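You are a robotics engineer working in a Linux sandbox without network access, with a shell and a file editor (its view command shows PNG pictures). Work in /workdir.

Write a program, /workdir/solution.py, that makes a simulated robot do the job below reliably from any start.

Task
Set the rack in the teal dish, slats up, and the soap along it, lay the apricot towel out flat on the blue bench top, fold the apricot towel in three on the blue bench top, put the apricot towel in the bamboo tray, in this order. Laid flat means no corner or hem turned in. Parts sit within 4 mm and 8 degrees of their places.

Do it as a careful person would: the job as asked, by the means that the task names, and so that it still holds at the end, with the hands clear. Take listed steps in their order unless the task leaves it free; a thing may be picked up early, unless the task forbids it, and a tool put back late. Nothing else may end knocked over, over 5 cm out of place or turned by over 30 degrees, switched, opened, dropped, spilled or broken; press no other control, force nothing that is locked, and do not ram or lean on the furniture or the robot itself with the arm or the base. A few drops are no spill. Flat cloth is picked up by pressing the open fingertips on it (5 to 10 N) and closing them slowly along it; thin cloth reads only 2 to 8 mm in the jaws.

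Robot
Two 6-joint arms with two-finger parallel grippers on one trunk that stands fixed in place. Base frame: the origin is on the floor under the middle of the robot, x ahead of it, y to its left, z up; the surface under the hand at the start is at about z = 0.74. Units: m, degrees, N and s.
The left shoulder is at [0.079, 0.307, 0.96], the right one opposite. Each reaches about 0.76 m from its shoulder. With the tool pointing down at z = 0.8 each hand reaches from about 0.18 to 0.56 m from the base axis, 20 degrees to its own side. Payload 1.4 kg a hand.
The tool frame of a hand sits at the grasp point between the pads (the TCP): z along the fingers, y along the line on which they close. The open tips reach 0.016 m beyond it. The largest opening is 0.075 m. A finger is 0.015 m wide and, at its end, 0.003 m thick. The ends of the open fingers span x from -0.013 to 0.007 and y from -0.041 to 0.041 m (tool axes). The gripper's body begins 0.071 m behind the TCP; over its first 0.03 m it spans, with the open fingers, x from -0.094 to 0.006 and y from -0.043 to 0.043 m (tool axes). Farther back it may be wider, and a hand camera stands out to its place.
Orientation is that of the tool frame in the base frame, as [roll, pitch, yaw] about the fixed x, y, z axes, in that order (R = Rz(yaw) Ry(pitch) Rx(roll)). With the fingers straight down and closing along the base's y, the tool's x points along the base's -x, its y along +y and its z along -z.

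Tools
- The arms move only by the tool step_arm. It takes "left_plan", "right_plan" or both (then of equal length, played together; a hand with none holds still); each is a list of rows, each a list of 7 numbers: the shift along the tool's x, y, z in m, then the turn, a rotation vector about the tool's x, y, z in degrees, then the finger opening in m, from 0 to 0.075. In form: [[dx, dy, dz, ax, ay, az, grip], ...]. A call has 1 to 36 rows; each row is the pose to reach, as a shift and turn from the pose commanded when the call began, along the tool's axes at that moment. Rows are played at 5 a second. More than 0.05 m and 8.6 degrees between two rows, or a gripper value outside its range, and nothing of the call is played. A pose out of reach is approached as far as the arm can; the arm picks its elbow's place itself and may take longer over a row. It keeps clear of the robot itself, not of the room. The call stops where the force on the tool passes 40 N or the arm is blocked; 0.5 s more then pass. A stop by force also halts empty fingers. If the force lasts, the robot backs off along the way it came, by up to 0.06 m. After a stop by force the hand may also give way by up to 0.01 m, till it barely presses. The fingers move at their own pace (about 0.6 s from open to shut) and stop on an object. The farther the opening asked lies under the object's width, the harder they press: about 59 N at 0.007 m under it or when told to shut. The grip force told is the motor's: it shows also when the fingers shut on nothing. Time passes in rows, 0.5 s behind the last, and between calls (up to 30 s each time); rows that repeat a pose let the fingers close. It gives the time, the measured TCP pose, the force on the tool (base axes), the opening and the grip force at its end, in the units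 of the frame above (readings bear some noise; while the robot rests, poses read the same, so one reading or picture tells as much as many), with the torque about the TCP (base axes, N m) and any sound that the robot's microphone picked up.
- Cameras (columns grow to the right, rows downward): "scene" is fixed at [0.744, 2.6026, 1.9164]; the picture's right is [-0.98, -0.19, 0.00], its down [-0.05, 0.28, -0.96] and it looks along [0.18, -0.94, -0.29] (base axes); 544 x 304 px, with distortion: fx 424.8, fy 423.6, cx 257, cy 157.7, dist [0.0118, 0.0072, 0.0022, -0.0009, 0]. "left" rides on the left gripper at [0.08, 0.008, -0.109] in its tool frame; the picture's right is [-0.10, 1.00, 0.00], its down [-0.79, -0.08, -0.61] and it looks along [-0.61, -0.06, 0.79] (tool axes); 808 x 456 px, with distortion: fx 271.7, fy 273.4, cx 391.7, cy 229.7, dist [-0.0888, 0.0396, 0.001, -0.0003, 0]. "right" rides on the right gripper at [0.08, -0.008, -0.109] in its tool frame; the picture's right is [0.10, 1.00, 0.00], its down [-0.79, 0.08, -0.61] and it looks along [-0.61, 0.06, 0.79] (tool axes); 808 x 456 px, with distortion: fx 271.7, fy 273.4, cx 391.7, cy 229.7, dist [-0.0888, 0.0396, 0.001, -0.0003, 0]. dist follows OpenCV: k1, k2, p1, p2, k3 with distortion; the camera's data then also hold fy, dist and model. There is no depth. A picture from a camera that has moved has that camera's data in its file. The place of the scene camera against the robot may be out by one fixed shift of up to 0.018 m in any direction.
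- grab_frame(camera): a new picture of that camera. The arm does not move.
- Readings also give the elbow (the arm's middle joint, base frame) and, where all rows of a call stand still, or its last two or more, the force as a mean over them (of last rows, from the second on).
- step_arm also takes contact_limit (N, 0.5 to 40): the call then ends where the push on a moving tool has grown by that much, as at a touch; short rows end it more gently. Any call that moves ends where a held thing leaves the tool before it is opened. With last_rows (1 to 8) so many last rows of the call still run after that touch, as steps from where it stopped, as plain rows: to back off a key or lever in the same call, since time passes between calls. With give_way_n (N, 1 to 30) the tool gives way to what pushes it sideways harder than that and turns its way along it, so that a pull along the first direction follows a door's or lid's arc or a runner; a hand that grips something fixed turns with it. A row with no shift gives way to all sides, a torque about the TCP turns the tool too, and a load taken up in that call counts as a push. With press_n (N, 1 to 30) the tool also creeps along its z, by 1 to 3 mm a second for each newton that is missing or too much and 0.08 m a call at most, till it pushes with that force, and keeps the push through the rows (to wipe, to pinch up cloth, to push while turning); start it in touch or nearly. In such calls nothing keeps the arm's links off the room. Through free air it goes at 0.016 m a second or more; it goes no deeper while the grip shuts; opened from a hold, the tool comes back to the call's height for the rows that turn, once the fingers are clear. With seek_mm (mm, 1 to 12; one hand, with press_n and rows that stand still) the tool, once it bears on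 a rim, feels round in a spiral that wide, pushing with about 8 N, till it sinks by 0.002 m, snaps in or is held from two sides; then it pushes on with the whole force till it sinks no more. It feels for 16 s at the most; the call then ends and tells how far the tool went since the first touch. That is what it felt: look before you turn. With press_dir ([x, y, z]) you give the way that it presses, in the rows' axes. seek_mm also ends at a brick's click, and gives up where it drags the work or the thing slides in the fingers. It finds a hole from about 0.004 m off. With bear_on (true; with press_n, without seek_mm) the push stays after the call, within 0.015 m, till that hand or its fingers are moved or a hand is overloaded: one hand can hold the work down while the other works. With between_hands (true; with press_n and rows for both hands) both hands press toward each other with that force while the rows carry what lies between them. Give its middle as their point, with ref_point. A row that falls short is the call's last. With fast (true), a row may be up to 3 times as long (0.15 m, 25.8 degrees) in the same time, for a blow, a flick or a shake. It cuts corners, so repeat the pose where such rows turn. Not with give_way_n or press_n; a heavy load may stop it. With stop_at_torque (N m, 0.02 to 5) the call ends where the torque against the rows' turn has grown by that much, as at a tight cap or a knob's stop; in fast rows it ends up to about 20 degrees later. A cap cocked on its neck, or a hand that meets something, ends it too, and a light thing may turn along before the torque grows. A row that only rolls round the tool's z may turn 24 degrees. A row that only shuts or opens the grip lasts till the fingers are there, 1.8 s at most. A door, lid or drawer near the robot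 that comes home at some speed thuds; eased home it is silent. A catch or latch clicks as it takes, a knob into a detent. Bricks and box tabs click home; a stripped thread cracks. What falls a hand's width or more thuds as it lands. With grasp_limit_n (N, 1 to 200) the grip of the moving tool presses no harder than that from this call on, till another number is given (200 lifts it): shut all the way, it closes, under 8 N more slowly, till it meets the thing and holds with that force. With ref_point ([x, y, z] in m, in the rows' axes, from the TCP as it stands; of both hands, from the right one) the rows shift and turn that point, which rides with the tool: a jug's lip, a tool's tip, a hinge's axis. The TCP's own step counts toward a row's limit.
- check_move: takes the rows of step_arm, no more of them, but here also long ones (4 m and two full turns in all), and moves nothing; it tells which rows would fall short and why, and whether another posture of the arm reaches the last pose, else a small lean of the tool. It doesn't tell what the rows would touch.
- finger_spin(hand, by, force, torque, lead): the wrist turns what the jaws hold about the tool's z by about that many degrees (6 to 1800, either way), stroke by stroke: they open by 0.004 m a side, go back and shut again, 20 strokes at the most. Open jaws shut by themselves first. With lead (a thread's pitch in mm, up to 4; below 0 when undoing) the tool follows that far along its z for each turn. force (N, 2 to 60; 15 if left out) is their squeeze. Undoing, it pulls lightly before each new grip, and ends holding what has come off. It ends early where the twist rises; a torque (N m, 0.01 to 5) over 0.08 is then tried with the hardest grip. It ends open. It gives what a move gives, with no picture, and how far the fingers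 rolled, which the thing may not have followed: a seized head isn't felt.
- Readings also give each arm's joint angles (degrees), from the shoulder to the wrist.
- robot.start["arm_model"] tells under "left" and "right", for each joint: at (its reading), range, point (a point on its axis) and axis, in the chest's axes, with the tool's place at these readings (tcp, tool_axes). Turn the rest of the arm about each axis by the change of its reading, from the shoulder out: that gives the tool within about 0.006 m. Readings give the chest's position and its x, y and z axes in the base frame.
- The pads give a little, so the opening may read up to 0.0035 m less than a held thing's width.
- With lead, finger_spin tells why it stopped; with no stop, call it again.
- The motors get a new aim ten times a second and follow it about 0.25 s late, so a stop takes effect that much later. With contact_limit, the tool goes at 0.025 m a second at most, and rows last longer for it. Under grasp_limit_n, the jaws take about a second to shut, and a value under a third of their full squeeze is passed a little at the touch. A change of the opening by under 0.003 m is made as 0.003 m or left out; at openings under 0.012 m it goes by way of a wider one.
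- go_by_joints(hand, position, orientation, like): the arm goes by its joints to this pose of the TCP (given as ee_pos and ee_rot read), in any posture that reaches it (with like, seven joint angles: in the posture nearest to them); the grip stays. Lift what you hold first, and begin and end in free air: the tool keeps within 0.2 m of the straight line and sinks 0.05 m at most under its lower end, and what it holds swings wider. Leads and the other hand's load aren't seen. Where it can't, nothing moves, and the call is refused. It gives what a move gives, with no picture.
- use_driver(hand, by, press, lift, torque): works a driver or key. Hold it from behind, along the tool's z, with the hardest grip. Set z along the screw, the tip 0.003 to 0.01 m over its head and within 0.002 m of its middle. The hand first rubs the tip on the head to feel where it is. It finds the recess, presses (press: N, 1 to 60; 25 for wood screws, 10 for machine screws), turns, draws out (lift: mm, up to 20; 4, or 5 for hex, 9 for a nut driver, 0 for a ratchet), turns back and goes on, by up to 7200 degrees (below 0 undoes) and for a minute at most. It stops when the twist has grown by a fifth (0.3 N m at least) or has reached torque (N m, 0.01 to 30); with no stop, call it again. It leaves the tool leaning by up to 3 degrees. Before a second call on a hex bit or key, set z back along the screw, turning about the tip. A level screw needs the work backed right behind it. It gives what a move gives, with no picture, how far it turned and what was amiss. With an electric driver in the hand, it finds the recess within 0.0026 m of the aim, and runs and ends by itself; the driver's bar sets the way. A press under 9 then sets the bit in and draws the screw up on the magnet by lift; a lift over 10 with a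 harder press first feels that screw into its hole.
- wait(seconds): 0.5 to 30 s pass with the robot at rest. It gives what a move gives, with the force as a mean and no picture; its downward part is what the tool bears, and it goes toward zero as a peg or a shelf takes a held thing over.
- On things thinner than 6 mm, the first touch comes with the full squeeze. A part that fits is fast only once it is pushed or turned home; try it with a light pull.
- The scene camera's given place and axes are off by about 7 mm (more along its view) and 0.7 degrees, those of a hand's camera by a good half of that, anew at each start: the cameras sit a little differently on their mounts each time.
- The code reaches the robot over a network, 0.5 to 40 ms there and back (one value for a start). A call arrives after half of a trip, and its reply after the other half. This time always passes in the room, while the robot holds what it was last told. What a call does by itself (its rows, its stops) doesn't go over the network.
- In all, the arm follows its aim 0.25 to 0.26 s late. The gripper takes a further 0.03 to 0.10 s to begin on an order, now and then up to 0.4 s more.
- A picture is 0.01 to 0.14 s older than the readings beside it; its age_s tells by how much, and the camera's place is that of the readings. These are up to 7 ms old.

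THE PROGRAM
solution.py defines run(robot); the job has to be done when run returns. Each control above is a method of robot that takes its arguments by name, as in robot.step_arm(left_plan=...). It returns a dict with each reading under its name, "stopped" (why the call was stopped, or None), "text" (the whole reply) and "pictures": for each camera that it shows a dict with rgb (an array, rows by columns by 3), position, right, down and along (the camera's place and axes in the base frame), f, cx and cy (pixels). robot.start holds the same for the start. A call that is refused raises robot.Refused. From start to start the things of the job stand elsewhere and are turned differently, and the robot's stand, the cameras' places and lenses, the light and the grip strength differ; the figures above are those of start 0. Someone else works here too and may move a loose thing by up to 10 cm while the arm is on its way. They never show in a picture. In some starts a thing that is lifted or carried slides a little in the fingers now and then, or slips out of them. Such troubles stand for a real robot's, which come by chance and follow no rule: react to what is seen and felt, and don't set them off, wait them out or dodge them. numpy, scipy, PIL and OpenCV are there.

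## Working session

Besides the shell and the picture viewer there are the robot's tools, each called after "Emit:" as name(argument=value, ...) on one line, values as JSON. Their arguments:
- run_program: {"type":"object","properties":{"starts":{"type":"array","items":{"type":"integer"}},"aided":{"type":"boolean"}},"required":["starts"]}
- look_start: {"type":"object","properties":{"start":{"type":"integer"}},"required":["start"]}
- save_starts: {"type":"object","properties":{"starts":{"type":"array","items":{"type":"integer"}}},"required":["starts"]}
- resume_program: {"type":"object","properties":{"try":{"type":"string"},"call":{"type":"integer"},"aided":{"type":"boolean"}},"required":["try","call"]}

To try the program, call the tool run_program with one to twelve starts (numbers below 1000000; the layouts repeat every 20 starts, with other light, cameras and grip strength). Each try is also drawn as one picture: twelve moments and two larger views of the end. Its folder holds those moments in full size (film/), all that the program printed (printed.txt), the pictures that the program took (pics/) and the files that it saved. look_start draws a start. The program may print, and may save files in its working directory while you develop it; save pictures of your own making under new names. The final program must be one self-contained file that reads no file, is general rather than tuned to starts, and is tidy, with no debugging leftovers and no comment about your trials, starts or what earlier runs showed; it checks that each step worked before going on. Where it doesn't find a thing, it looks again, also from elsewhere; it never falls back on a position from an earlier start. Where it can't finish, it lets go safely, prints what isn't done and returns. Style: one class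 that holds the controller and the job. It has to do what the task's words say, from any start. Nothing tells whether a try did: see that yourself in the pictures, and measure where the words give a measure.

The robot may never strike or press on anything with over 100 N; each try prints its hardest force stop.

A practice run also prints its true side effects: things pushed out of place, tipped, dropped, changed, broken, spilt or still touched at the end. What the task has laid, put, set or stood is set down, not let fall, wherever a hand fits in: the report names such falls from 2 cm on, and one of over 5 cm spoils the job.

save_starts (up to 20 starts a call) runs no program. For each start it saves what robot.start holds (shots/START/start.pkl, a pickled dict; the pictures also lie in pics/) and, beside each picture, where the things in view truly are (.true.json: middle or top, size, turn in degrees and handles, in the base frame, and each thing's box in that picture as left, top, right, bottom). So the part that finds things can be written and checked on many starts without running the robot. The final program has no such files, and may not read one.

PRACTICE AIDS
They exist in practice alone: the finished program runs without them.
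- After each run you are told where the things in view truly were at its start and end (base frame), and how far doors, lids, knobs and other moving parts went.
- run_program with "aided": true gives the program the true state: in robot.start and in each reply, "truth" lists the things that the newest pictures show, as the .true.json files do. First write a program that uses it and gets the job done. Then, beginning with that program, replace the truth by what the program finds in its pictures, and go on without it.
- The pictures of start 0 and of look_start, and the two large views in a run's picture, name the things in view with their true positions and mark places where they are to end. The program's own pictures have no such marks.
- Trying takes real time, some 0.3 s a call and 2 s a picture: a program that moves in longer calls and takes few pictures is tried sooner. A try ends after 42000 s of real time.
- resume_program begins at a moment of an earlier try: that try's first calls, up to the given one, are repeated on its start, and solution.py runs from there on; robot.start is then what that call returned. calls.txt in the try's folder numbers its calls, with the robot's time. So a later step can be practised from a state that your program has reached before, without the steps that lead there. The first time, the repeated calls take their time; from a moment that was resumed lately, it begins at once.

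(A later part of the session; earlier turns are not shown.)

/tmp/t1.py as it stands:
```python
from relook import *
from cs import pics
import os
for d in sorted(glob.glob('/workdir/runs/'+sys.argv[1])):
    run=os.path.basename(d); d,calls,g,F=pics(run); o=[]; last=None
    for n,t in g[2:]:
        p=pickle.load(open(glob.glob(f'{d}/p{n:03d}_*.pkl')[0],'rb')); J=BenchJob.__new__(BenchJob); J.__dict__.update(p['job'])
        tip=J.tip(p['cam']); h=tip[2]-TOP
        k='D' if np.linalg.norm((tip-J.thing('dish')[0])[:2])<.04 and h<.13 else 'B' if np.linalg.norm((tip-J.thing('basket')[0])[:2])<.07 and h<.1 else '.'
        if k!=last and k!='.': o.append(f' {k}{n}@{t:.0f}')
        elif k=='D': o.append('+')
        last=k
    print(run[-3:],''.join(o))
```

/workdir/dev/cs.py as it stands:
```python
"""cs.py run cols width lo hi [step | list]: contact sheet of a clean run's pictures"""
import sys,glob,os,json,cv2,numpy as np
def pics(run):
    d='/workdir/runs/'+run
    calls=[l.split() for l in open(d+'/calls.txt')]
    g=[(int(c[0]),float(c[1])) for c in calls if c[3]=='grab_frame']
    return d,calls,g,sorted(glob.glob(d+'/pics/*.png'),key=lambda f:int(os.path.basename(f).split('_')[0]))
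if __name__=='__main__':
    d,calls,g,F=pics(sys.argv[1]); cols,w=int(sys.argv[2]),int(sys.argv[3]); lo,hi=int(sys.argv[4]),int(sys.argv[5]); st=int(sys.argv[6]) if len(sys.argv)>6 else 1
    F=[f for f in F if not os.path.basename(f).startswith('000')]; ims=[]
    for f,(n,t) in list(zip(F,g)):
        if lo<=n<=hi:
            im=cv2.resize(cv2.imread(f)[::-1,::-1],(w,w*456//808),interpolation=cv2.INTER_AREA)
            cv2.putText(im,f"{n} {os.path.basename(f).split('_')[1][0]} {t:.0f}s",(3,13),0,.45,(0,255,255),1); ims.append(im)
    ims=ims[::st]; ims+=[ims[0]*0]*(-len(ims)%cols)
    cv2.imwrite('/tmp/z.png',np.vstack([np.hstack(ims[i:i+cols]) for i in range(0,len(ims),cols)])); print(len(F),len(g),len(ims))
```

Emit:
run_program(starts=[545,548,549,553,555,556,558,559,560,563,567,571])

```text
start 545: the program ran to its end; ended at 489 s after 313 calls; force stops 0; side effects: none; picture: runs/052_start545/film.png
truly, at the start (base frame, m): teal soap dish middle [0.446, 0.018, 0.748], turned -78.0 degrees; slatted soap rack middle [0.386, -0.11, 0.751], turned -95.0 degrees; lavender guest soap middle [0.418, 0.133, 0.752], turned -7.0 degrees; apricot towel middle [0.573, -0.253, 0.76], its own corners [[0.508, -0.139, 0.769], [0.462, -0.313, 0.747], [0.629, -0.368, 0.782], [0.685, -0.187, 0.747]], 31% lying open; blue bench top top [0.678, 0.17, 0.74], turned -90.0 degrees; guest tray top [0.529, 0.512, 0.745], turned -97.0 degrees; towel basket middle [0.575, -0.254, 0.757], turned -105.0 degrees
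truly, at the end (base frame, m): teal soap dish middle [0.44, 0.017, 0.748], turned -78.0 degrees; slatted soap rack middle [0.439, 0.015, 0.755], turned -76.0 degrees; lavender guest soap middle [0.439, 0.015, 0.778], turned -79.0 degrees; apricot towel middle [0.535, 0.503, 0.756], its own corners [[0.404, 0.454, 0.748], [0.657, 0.421, 0.765], [0.65, 0.53, 0.748], [0.436, 0.601, 0.748]], 35% lying open; blue bench top top [0.678, 0.17, 0.74], turned -90.0 degrees; guest tray top [0.529, 0.512, 0.745], turned -97.0 degrees; bamboo tray middle [0.529, 0.512, 0.75], turned -97.0 degrees; towel basket middle [0.575, -0.254, 0.757], turned -105.0 degrees

start 548: the program ran to its end; ended at 1165 s after 619 calls; force stops 0; side effects: none; picture: runs/052_start548/film.png
truly, at the start (base frame, m): teal soap dish middle [0.404, -0.127, 0.748], turned -80.0 degrees; slatted soap rack middle [0.401, -0.27, 0.751], turned -75.0 degrees; lavender guest soap middle [0.417, 0.038, 0.752], turned -66.0 degrees; apricot towel middle [0.505, -0.445, 0.76], its own corners [[0.408, -0.356, 0.769], [0.418, -0.536, 0.747], [0.594, -0.537, 0.782], [0.592, -0.347, 0.747]], 30% lying open; blue bench top top [0.678, 0.02, 0.74], turned -90.0 degrees; guest tray top [0.53, 0.359, 0.745], turned -86.0 degrees; towel basket middle [0.507, -0.445, 0.757], turned -87.0 degrees; bamboo tray middle [0.53, 0.359, 0.75], turned -86.0 degrees
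truly, at the end (base frame, m): teal soap dish middle [0.404, -0.127, 0.748], turned -79.0 degrees; slatted soap rack middle [0.403, -0.127, 0.755], turned 100.0 degrees; lavender guest soap middle [0.404, -0.128, 0.778], turned 100.0 degrees; apricot towel middle [0.531, 0.346, 0.755], its own corners [[0.418, 0.427, 0.752], [0.678, 0.405, 0.748], [0.648, 0.27, 0.75], [0.395, 0.283, 0.761]], 37% lying open; blue bench top top [0.678, 0.02, 0.74], turned -90.0 degrees; guest tray top [0.53, 0.359, 0.745], turned -86.0 degrees; towel basket middle [0.507, -0.445, 0.757], turned -87.0 degrees; bamboo tray middle [0.53, 0.359, 0.75], turned -86.0 degrees

start 549: the program ran to its end; ended at 546 s after 308 calls; force stops 0; side effects: none; picture: runs/052_start549/film.png
truly, at the start (base frame, m): teal soap dish middle [0.348, -0.137, 0.748], turned -114.0 degrees; slatted soap rack middle [0.359, -0.252, 0.751], turned -176.0 degrees; lavender guest soap middle [0.352, 0.005, 0.752], turned 96.0 degrees; apricot towel middle [0.419, -0.434, 0.76], its own corners [[0.351, -0.321, 0.769], [0.31, -0.497, 0.747], [0.479, -0.547, 0.782], [0.529, -0.364, 0.747]], 31% lying open; blue bench top top [0.628, 0.02, 0.74], turned -90.0 degrees; guest tray top [0.474, 0.36, 0.745], turned -98.0 degrees; towel basket middle [0.421, -0.434, 0.757], turned -103.0 degrees; bamboo tray middle [0.474, 0.36, 0.75], turned -98.0 degrees
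truly, at the end (base frame, m): teal soap dish middle [0.348, -0.137, 0.748], turned -114.0 degrees; slatted soap rack middle [0.348, -0.136, 0.755], turned -114.0 degrees; lavender guest soap middle [0.348, -0.136, 0.778], turned 66.0 degrees; apricot towel middle [0.476, 0.356, 0.755], its own corners [[0.622, 0.411, 0.75], [0.367, 0.437, 0.748], [0.341, 0.306, 0.765], [0.601, 0.289, 0.771]], 35% lying open; blue bench top top [0.628, 0.02, 0.74], turned -90.0 degrees; guest tray top [0.474, 0.36, 0.745], turned -98.0 degrees; towel basket middle [0.421, -0.434, 0.757], turned -103.0 degrees; bamboo tray middle [0.474, 0.36, 0.75], turned -98.0 degrees

start 553: the program ran to its end; ended at 579 s after 362 calls; force stops 0; side effects: none; picture: runs/052_start553/film.png
truly, at the start (base frame, m): teal soap dish middle [0.446, 0.017, 0.748], turned -115.0 degrees; slatted soap rack middle [0.422, -0.111, 0.751], turned -101.0 degrees; lavender guest soap middle [0.403, 0.165, 0.752], turned 28.0 degrees; apricot towel middle [0.517, -0.284, 0.76], its own corners [[0.433, -0.182, 0.769], [0.418, -0.362, 0.747], [0.592, -0.387, 0.782], [0.616, -0.199, 0.747]], 32% lying open; blue bench top top [0.678, 0.17, 0.74], turned -90.0 degrees; guest tray top [0.511, 0.501, 0.745], turned -89.0 degrees; towel basket middle [0.519, -0.284, 0.757], turned -95.0 degrees; bamboo tray middle [0.511, 0.501, 0.75], turned -89.0 degrees
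truly, at the end (base frame, m): teal soap dish middle [0.444, 0.017, 0.748], turned -115.0 degrees; slatted soap rack middle [0.443, 0.019, 0.755], turned -116.0 degrees; lavender guest soap middle [0.443, 0.016, 0.778], turned -115.0 degrees; apricot towel middle [0.512, 0.499, 0.757], its own corners [[0.661, 0.439, 0.761], [0.399, 0.411, 0.767], [0.376, 0.548, 0.75], [0.631, 0.573, 0.748]], 34% lying open; blue bench top top [0.678, 0.17, 0.74], turned -90.0 degrees; guest tray top [0.511, 0.501, 0.745], turned -89.0 degrees; bamboo tray middle [0.511, 0.501, 0.75], turned -89.0 degrees; towel basket middle [0.519, -0.284, 0.757], turned -95.0 degrees

start 555: the program ran to its end; ended at 1000 s after 606 calls; force stops 0; side effects: none; picture: runs/052_start555/film.png
truly, at the start (base frame, m): teal soap dish middle [0.446, -0.112, 0.748], turned -163.0 degrees; slatted soap rack middle [0.419, -0.249, 0.751], turned -66.0 degrees; lavender guest soap middle [0.4, -0.003, 0.752], turned -18.0 degrees; apricot towel middle [0.479, -0.44, 0.76], its own corners [[0.387, -0.346, 0.769], [0.387, -0.526, 0.747], [0.563, -0.537, 0.782], [0.571, -0.347, 0.747]], 31% lying open; blue bench top top [0.678, 0.02, 0.74], turned -90.0 degrees; guest tray top [0.523, 0.386, 0.745], turned -86.0 degrees; towel basket middle [0.481, -0.44, 0.757], turned -90.0 degrees
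truly, at the end (base frame, m): teal soap dish middle [0.446, -0.112, 0.748], turned -163.0 degrees; slatted soap rack middle [0.445, -0.112, 0.755], turned 18.0 degrees; lavender guest soap middle [0.445, -0.112, 0.778], turned 17.0 degrees; apricot towel middle [0.517, 0.377, 0.754], its own corners [[0.382, 0.314, 0.761], [0.642, 0.3, 0.759], [0.639, 0.439, 0.748], [0.382, 0.449, 0.751]], 36% lying open; blue bench top top [0.678, 0.02, 0.74], turned -90.0 degrees; guest tray top [0.523, 0.386, 0.745], turned -86.0 degrees; towel basket middle [0.481, -0.44, 0.757], turned -90.0 degrees; bamboo tray middle [0.523, 0.386, 0.75], turned -86.0 degrees

start 556: the program ran to its end; ended at 759 s after 445 calls; force stops 0; side effects: none; picture: runs/052_start556/film.png
truly, at the start (base frame, m): teal soap dish middle [0.425, 0.071, 0.748], turned -166.0 degrees; slatted soap rack middle [0.421, -0.135, 0.751], turned 114.0 degrees; lavender guest soap middle [0.422, 0.184, 0.752], turned -92.0 degrees; apricot towel middle [0.594, -0.265, 0.76], its own corners [[0.485, -0.192, 0.769], [0.522, -0.369, 0.747], [0.696, -0.343, 0.782], [0.665, -0.156, 0.747]], 31% lying open; blue bench top top [0.678, 0.17, 0.74], turned -90.0 degrees; guest tray top [0.515, 0.531, 0.745], turned -93.0 degrees
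truly, at the end (base frame, m): teal soap dish middle [0.426, 0.066, 0.748], turned -164.0 degrees; slatted soap rack middle [0.427, 0.067, 0.755], turned -165.0 degrees; lavender guest soap middle [0.426, 0.066, 0.778], turned 15.0 degrees; apricot towel middle [0.514, 0.526, 0.755], its own corners [[0.629, 0.449, 0.773], [0.374, 0.457, 0.748], [0.445, 0.628, 0.75], [0.681, 0.535, 0.764]], 39% lying open; blue bench top top [0.678, 0.17, 0.74], turned -90.0 degrees; guest tray top [0.515, 0.531, 0.745], turned -93.0 degrees; bamboo tray middle [0.515, 0.531, 0.75], turned -93.0 degrees; towel basket middle [0.597, -0.27, 0.757], turned -80.0 degrees

start 558: the program ran to its end; ended at 1122 s after 636 calls; force stops 0; side effects: none; picture: runs/052_start558/film.png
truly, at the start (base frame, m): teal soap dish middle [0.359, -0.096, 0.748], turned -111.0 degrees; slatted soap rack middle [0.371, -0.255, 0.751], turned -87.0 degrees; lavender guest soap middle [0.378, 0.049, 0.752], turned -96.0 degrees; apricot towel middle [0.545, -0.362, 0.76], its own corners [[0.434, -0.291, 0.769], [0.474, -0.466, 0.747], [0.648, -0.437, 0.782], [0.613, -0.25, 0.747]], 31% lying open; blue bench top top [0.628, 0.02, 0.74], turned -90.0 degrees; guest tray top [0.477, 0.397, 0.745], turned -95.0 degrees; bamboo tray middle [0.477, 0.397, 0.75], turned -95.0 degrees; towel basket middle [0.547, -0.361, 0.757], turned -77.0 degrees
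truly, at the end (base frame, m): teal soap dish middle [0.359, -0.096, 0.748], turned -111.0 degrees; slatted soap rack middle [0.36, -0.097, 0.755], turned -110.0 degrees; lavender guest soap middle [0.358, -0.098, 0.778], turned -111.0 degrees; apricot towel middle [0.47, 0.387, 0.76], its own corners [[0.586, 0.377, 0.748], [0.361, 0.41, 0.747], [0.347, 0.36, 0.754], [0.585, 0.31, 0.761]], 34% lying open; blue bench top top [0.628, 0.02, 0.74], turned -90.0 degrees; guest tray top [0.477, 0.397, 0.745], turned -95.0 degrees; bamboo tray middle [0.477, 0.397, 0.75], turned -95.0 degrees; towel basket middle [0.547, -0.361, 0.757], turned -77.0 degrees

start 559: the program ran to its end; ended at 463 s after 290 calls; force stops 0; side effects: none; picture: runs/052_start559/film.png
truly, at the start (base frame, m): teal soap dish middle [0.436, 0.047, 0.748], turned -112.0 degrees; slatted soap rack middle [0.409, -0.111, 0.751], turned 78.0 degrees; lavender guest soap middle [0.439, 0.161, 0.752], turned 177.0 degrees; apricot towel middle [0.48, -0.293, 0.76], its own corners [[0.378, -0.211, 0.769], [0.399, -0.39, 0.747], [0.574, -0.38, 0.782], [0.56, -0.19, 0.747]], 31% lying open; blue bench top top [0.678, 0.17, 0.74], turned -90.0 degrees; guest tray top [0.535, 0.554, 0.745], turned -86.0 degrees; towel basket middle [0.482, -0.293, 0.757], turned -83.0 degrees
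truly, at the end (base frame, m): teal soap dish middle [0.436, 0.047, 0.748], turned -112.0 degrees; slatted soap rack middle [0.436, 0.05, 0.755], turned 69.0 degrees; lavender guest soap middle [0.436, 0.047, 0.778], turned 68.0 degrees; apricot towel middle [0.535, 0.557, 0.754], its own corners [[0.397, 0.49, 0.748], [0.658, 0.494, 0.76], [0.679, 0.607, 0.748], [0.424, 0.63, 0.748]], 37% lying open; blue bench top top [0.678, 0.17, 0.74], turned -90.0 degrees; guest tray top [0.535, 0.554, 0.745], turned -86.0 degrees; towel basket middle [0.482, -0.293, 0.757], turned -83.0 degrees; bamboo tray middle [0.535, 0.554, 0.75], turned -86.0 degrees

start 560: the program ran to its end; ended at 893 s after 498 calls; force stops 0; side effects: none; picture: runs/052_start560/film.png
truly, at the start (base frame, m): teal soap dish middle [0.384, -0.089, 0.748], turned 101.0 degrees; slatted soap rack middle [0.335, -0.215, 0.751], turned -17.0 degrees; lavender guest soap middle [0.389, 0.048, 0.752], turned -44.0 degrees; apricot towel middle [0.417, -0.379, 0.76], its own corners [[0.327, -0.283, 0.769], [0.322, -0.463, 0.747], [0.497, -0.479, 0.782], [0.511, -0.289, 0.747]], 31% lying open; blue bench top top [0.628, 0.07, 0.74], turned -90.0 degrees; guest tray top [0.472, 0.482, 0.745], turned -92.0 degrees; towel basket middle [0.419, -0.38, 0.757], turned -92.0 degrees
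truly, at the end (base frame, m): teal soap dish middle [0.384, -0.089, 0.748], turned 101.0 degrees; slatted soap rack middle [0.383, -0.09, 0.755], turned 101.0 degrees; lavender guest soap middle [0.382, -0.089, 0.778], turned 102.0 degrees; apricot towel middle [0.47, 0.483, 0.755], its own corners [[0.364, 0.572, 0.75], [0.62, 0.529, 0.748], [0.584, 0.398, 0.755], [0.329, 0.427, 0.752]], 37% lying open; blue bench top top [0.628, 0.07, 0.74], turned -90.0 degrees; guest tray top [0.472, 0.482, 0.745], turned -92.0 degrees; towel basket middle [0.419, -0.38, 0.757], turned -92.0 degrees; bamboo tray middle [0.472, 0.482, 0.75], turned -92.0 degrees

start 563: the program ran to its end; ended at 819 s after 468 calls; force stops 0; side effects: none; picture: runs/052_start563/film.png
truly, at the start (base frame, m): teal soap dish middle [0.348, -0.039, 0.748], turned 94.0 degrees; slatted soap rack middle [0.32, -0.168, 0.751], turned -91.0 degrees; lavender guest soap middle [0.328, 0.106, 0.752], turned 91.0 degrees; apricot towel middle [0.43, -0.345, 0.76], its own corners [[0.351, -0.239, 0.769], [0.327, -0.418, 0.747], [0.5, -0.452, 0.782], [0.533, -0.265, 0.747]], 31% lying open; blue bench top top [0.578, 0.12, 0.74], turned -90.0 degrees; guest tray top [0.423, 0.463, 0.745], turned -94.0 degrees; towel basket middle [0.432, -0.345, 0.757], turned -98.0 degrees
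truly, at the end (base frame, m): teal soap dish middle [0.347, -0.04, 0.748], turned 95.0 degrees; slatted soap rack middle [0.347, -0.039, 0.755], turned -85.0 degrees; lavender guest soap middle [0.346, -0.04, 0.778], turned 94.0 degrees; apricot towel middle [0.42, 0.469, 0.755], its own corners [[0.55, 0.393, 0.749], [0.293, 0.383, 0.765], [0.288, 0.532, 0.748], [0.536, 0.537, 0.748]], 35% lying open; blue bench top top [0.578, 0.12, 0.74], turned -90.0 degrees; guest tray top [0.423, 0.463, 0.745], turned -94.0 degrees; towel basket middle [0.432, -0.345, 0.757], turned -98.0 degrees; bamboo tray middle [0.423, 0.463, 0.75], turned -94.0 degrees

start 567: the program ran to its end; ended at 894 s after 717 calls; force stops 0; side effects: none; picture: runs/052_start567/film.png
truly, at the start (base frame, m): teal soap dish middle [0.423, -0.034, 0.748], turned -88.0 degrees; slatted soap rack middle [0.422, -0.153, 0.751], turned 151.0 degrees; lavender guest soap middle [0.438, 0.134, 0.752], turned 132.0 degrees; apricot towel middle [0.521, -0.329, 0.76], its own corners [[0.439, -0.226, 0.769], [0.42, -0.405, 0.747], [0.593, -0.434, 0.782], [0.622, -0.247, 0.747]], 31% lying open; blue bench top top [0.678, 0.12, 0.74], turned -90.0 degrees; guest tray top [0.542, 0.451, 0.745], turned -90.0 degrees; towel basket middle [0.523, -0.329, 0.757], turned -96.0 degrees
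truly, at the end (base frame, m): teal soap dish middle [0.441, -0.037, 0.748], turned -106.0 degrees; slatted soap rack middle [0.443, -0.038, 0.755], turned -106.0 degrees; lavender guest soap middle [0.441, -0.037, 0.778], turned -106.0 degrees; apricot towel middle [0.542, 0.434, 0.755], its own corners [[0.404, 0.361, 0.754], [0.658, 0.354, 0.761], [0.677, 0.474, 0.748], [0.422, 0.487, 0.748]], 39% lying open; blue bench top top [0.678, 0.12, 0.74], turned -90.0 degrees; guest tray top [0.542, 0.451, 0.745], turned -90.0 degrees; towel basket middle [0.523, -0.329, 0.757], turned -96.0 degrees; bamboo tray middle [0.542, 0.451, 0.75], turned -90.0 degrees

start 571: the program ran to its end; ended at 1280 s after 778 calls; force stops 0; side effects: none; picture: runs/052_start571/film.png
truly, at the start (base frame, m): teal soap dish middle [0.431, 0.084, 0.748], turned 41.0 degrees; slatted soap rack middle [0.416, -0.059, 0.751], turned 56.0 degrees; lavender guest soap middle [0.392, 0.199, 0.752], turned 64.0 degrees; apricot towel middle [0.481, -0.249, 0.76], its own corners [[0.397, -0.148, 0.769], [0.382, -0.328, 0.747], [0.556, -0.353, 0.782], [0.58, -0.164, 0.747]], 31% lying open; blue bench top top [0.678, 0.22, 0.74], turned -90.0 degrees; guest tray top [0.531, 0.622, 0.745], turned -89.0 degrees; towel basket middle [0.483, -0.249, 0.757], turned -95.0 degrees
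truly, at the end (base frame, m): teal soap dish middle [0.43, 0.084, 0.748], turned 41.0 degrees; slatted soap rack middle [0.431, 0.084, 0.755], turned 42.0 degrees; lavender guest soap middle [0.432, 0.084, 0.778], turned 42.0 degrees; apricot towel middle [0.53, 0.62, 0.754], its own corners [[0.65, 0.527, 0.748], [0.389, 0.547, 0.748], [0.406, 0.672, 0.748], [0.628, 0.648, 0.748]], 38% lying open; blue bench top top [0.678, 0.22, 0.74], turned -90.0 degrees; guest tray top [0.531, 0.622, 0.745], turned -89.0 degrees; towel basket middle [0.483, -0.249, 0.757], turned -95.0 degrees; bamboo tray middle [0.531, 0.622, 0.75], turned -89.0 degrees
```

Emit:
save_starts(starts=[545,548,549,553,555,556,558,559,560,563,567,571])

```text
shots/545: start.pkl, pics/000_scene.true.json, pics/000_right.true.json, pics/000_left.true.json
shots/548: start.pkl, pics/000_scene.true.json, pics/000_right.true.json, pics/000_left.true.json
shots/549: start.pkl, pics/000_scene.true.json, pics/000_right.true.json, pics/000_left.true.json
shots/553: start.pkl, pics/000_scene.true.json, pics/000_right.true.json, pics/000_left.true.json
shots/555: start.pkl, pics/000_scene.true.json, pics/000_right.true.json, pics/000_left.true.json
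shots/556: start.pkl, pics/000_scene.true.json, pics/000_right.true.json, pics/000_left.true.json
shots/558: start.pkl, pics/000_scene.true.json, pics/000_right.true.json, pics/000_left.true.json
shots/559: start.pkl, pics/000_scene.true.json, pics/000_right.true.json, pics/000_left.true.json
shots/560: start.pkl, pics/000_scene.true.json, pics/000_right.true.json, pics/000_left.true.json
shots/563: start.pkl, pics/000_scene.true.json, pics/000_right.true.json, pics/000_left.true.json
shots/567: start.pkl, pics/000_scene.true.json, pics/000_right.true.json, pics/000_left.true.json
shots/571: start.pkl, pics/000_scene.true.json, pics/000_right.true.json, pics/000_left.true.json
```

```bash
cd /workdir/dev; export PYTHONPATH=$PYTHONPATH:.:/tmp; cat ../runs/052_*/printed.txt; (python3 rp.py '052_*' > /tmp/rp52.log 2>&1; python3 tl.py '052_*' > /tmp/tl52.log 2>&1; python3 /tmp/v2.py '052_*'; cp /tmp/z.png /tmp/tray52.png; python3 /tmp/t1.py '052_*' > /tmp/t152.log; echo done) ; cat /tmp/tl52.log /tmp/t152.log
```

```text
done
052_start545
   174 226s share 0.524 span 0.431 depth 0.182 diag 0.423 curl 0.008 flat False
   190 255s share 0.595 span 0.409 depth 0.229 diag 0.396 curl 0.002 flat False
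   243 361s share 0.984 span 0.437 depth 0.278 diag 0.505 curl 0.002 flat True
   281 429s span 0.285 depth 0.170 fill 0.93 folded True
   307 480s TRAY span 0.151 depth 0.270 fill 0.92 folded True out -0.008
052_start548
   160 256s share 0.710 span 0.416 depth 0.225 diag 0.458 curl 0.005 flat False
   206 346s share 0.669 span 0.437 depth 0.224 diag 0.440 curl 0.003 flat False
   307 530s span 0.394 depth 0.156 fill 0.81 folded False
   365 656s share 0.551 span 0.392 depth 0.218 diag 0.422 curl 0.002 flat False
   445 809s span 0.372 depth 0.155 fill 0.91 folded False
   490 908s share 0.931 span 0.430 depth 0.270 diag 0.501 curl 0.001 flat False
   518 970s share 0.951 span 0.428 depth 0.271 diag 0.498 curl 0.002 flat True
   546 1028s share 0.967 span 0.431 depth 0.273 diag 0.498 curl 0.003 flat True
   563 1052s TRAY span 0.377 depth 0.161 fill 0.79 folded False out 0.501
   584 1095s span 0.281 depth 0.165 fill 0.96 folded True
052_start549
   135 203s span 0.350 depth 0.171 fill 0.74 folded False
   181 299s share 0.868 span 0.410 depth 0.272 diag 0.449 curl 0.002 flat False
   237 412s share 0.985 span 0.433 depth 0.280 diag 0.506 curl 0.002 flat True
   273 477s span 0.279 depth 0.160 fill 0.96 folded True
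052_start553
   289 436s share 0.986 span 0.437 depth 0.269 diag 0.508 curl 0.001 flat True
   327 507s span 0.285 depth 0.155 fill 0.96 folded True
   356 570s TRAY span 0.151 depth 0.283 fill 0.94 folded True out -0.006
052_start555
   136 189s span 0.397 depth 0.165 fill 0.74 folded False
   186 281s span 0.397 depth 0.219 fill 0.66 folded False
   378 586s span 0.179 depth 0.178 fill 0.85 folded False
   479 768s share 0.840 span 0.439 depth 0.234 diag 0.487 curl 0.004 flat False
   506 818s share 0.956 span 0.439 depth 0.258 diag 0.498 curl 0.001 flat True
   534 878s share 0.979 span 0.432 depth 0.266 diag 0.501 curl 0.001 flat True
   553 902s TRAY span 0.409 depth 0.173 fill 0.76 folded False out 0.521
   574 944s span 0.280 depth 0.158 fill 0.97 folded True
052_start556
   328 531s span 0.411 depth 0.180 fill 0.71 folded False
   373 626s share 0.979 span 0.437 depth 0.272 diag 0.504 curl 0.002 flat True
   413 698s span 0.276 depth 0.151 fill 0.91 folded True
   439 750s TRAY span 0.190 depth 0.293 fill 0.88 folded False out -0.000
052_start558
   259 355s span 0.425 depth 0.144 fill 0.93 folded False
   341 523s share 0.748 span 0.414 depth 0.225 diag 0.455 curl 0.010 flat False
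   387 616s share 0.969 span 0.427 depth 0.282 diag 0.485 curl 0.003 flat False
   414 671s share 0.967 span 0.429 depth 0.279 diag 0.489 curl 0.003 flat False
   441 728s share 0.953 span 0.427 depth 0.277 diag 0.486 curl 0.002 flat False
   468 790s share 0.953 span 0.428 depth 0.276 diag 0.486 curl 0.005 flat False
   540 941s share 0.949 span 0.426 depth 0.275 diag 0.493 curl 0.003 flat True
   568 998s share 0.961 span 0.426 depth 0.279 diag 0.493 curl 0.003 flat True
   605 1067s span 0.276 depth 0.163 fill 0.93 folded True
052_start559
   136 187s share 0.536 span 0.437 depth 0.176 diag 0.411 curl 0.002 flat False
   219 333s share 0.980 span 0.437 depth 0.276 diag 0.508 curl 0.000 flat True
   259 403s span 0.280 depth 0.158 fill 0.97 folded True
   284 453s TRAY span 0.159 depth 0.273 fill 0.93 folded True out -0.017
052_start560
   148 214s span 0.388 depth 0.161 fill 0.75 folded False
   205 318s span 0.415 depth 0.170 fill 0.85 folded False
   251 414s share 0.957 span 0.427 depth 0.269 diag 0.497 curl 0.002 flat True
   278 479s share 0.956 span 0.434 depth 0.264 diag 0.499 curl 0.001 flat True
   346 595s span 0.418 depth 0.176 fill 0.74 folded False
   426 749s share 0.978 span 0.434 depth 0.268 diag 0.508 curl 0.001 flat True
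   463 821s span 0.283 depth 0.176 fill 0.94 folded True
052_start563
   160 220s span 0.385 depth 0.191 fill 0.61 folded False
   206 318s share 0.583 span 0.400 depth 0.250 diag 0.411 curl 0.007 flat False
   251 412s share 0.992 span 0.436 depth 0.271 diag 0.506 curl 0.002 flat True
   286 478s span 0.319 depth 0.166 fill 0.94 folded False
   289 481s span 0.320 depth 0.165 fill 0.94 folded False
   292 485s span 0.320 depth 0.166 fill 0.94 folded False
   346 587s span 0.450 depth 0.147 fill 0.88 folded False
   401 695s share 0.979 span 0.430 depth 0.271 diag 0.489 curl 0.003 flat False
   436 760s span 0.280 depth 0.158 fill 0.95 folded True
052_start567
   494 539s span 0.420 depth 0.144 fill 0.76 folded False
   546 641s share 0.908 span 0.430 depth 0.262 diag 0.497 curl 0.009 flat False
   574 701s share 0.991 span 0.438 depth 0.279 diag 0.506 curl 0.001 flat True
   611 768s span 0.282 depth 0.153 fill 0.97 folded True
052_start571
   293 366s share 0.584 span 0.427 depth 0.194 diag 0.421 curl 0.001 flat False
   462 666s share 0.580 span 0.423 depth 0.203 diag 0.445 curl 0.009 flat False
   507 758s share 0.949 span 0.424 depth 0.271 diag 0.489 curl 0.005 flat False
   591 920s share 0.910 span 0.418 depth 0.272 diag 0.460 curl 0.003 flat False
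   618 975s share 0.958 span 0.442 depth 0.265 diag 0.495 curl 0.002 flat True
   654 1046s share 0.940 span 0.429 depth 0.270 diag 0.488 curl 0.005 flat False
   706 1148s share 0.985 span 0.439 depth 0.269 diag 0.508 curl 0.003 flat True
   746 1219s span 0.289 depth 0.158 fill 0.96 folded True
   772 1271s TRAY span 0.188 depth 0.282 fill 0.94 folded True out -0.008
545  D23@24+++++++++ D86@84+++ B106@103 D250@371 D311@485
548  D21@26+++ D54@62+++ B72@78 D553@1038 D617@1161
549  D27@26+++ D50@46+++ B69@63 D244@422 D306@543
553  D27@27++++++ D74@69+++ B88@84 D296@449 D360@575
555  D30@28+++ D59@53+++ B76@67 D541@888 D604@997
556  D21@23++++ D55@59++++ B80@81 D380@638 D443@755
558  D24@26+++ D71@70++++++++++ B122@115 D574@1005 D634@1119
559  D25@27+++++ D61@61+++ B79@78 D190@272 D226@343 D288@459
560  D28@29+++++ D65@65++++ B88@85 D432@756 D496@889
563  D23@25+++++++++ D82@77+++ B99@92 D257@419 D407@701 D466@815
567  D25@26+++ D57@58+++++ D137@132+++++ D186@178+++++ D275@266++++ D315@307++++ D366@359++++++++ D422@419++++ B443@437 D580@708 D641@826++++++++++++
571  D27@26+++++++++++++++++ D129@109+++++++ B166@141 D713@1160 D776@1276
```

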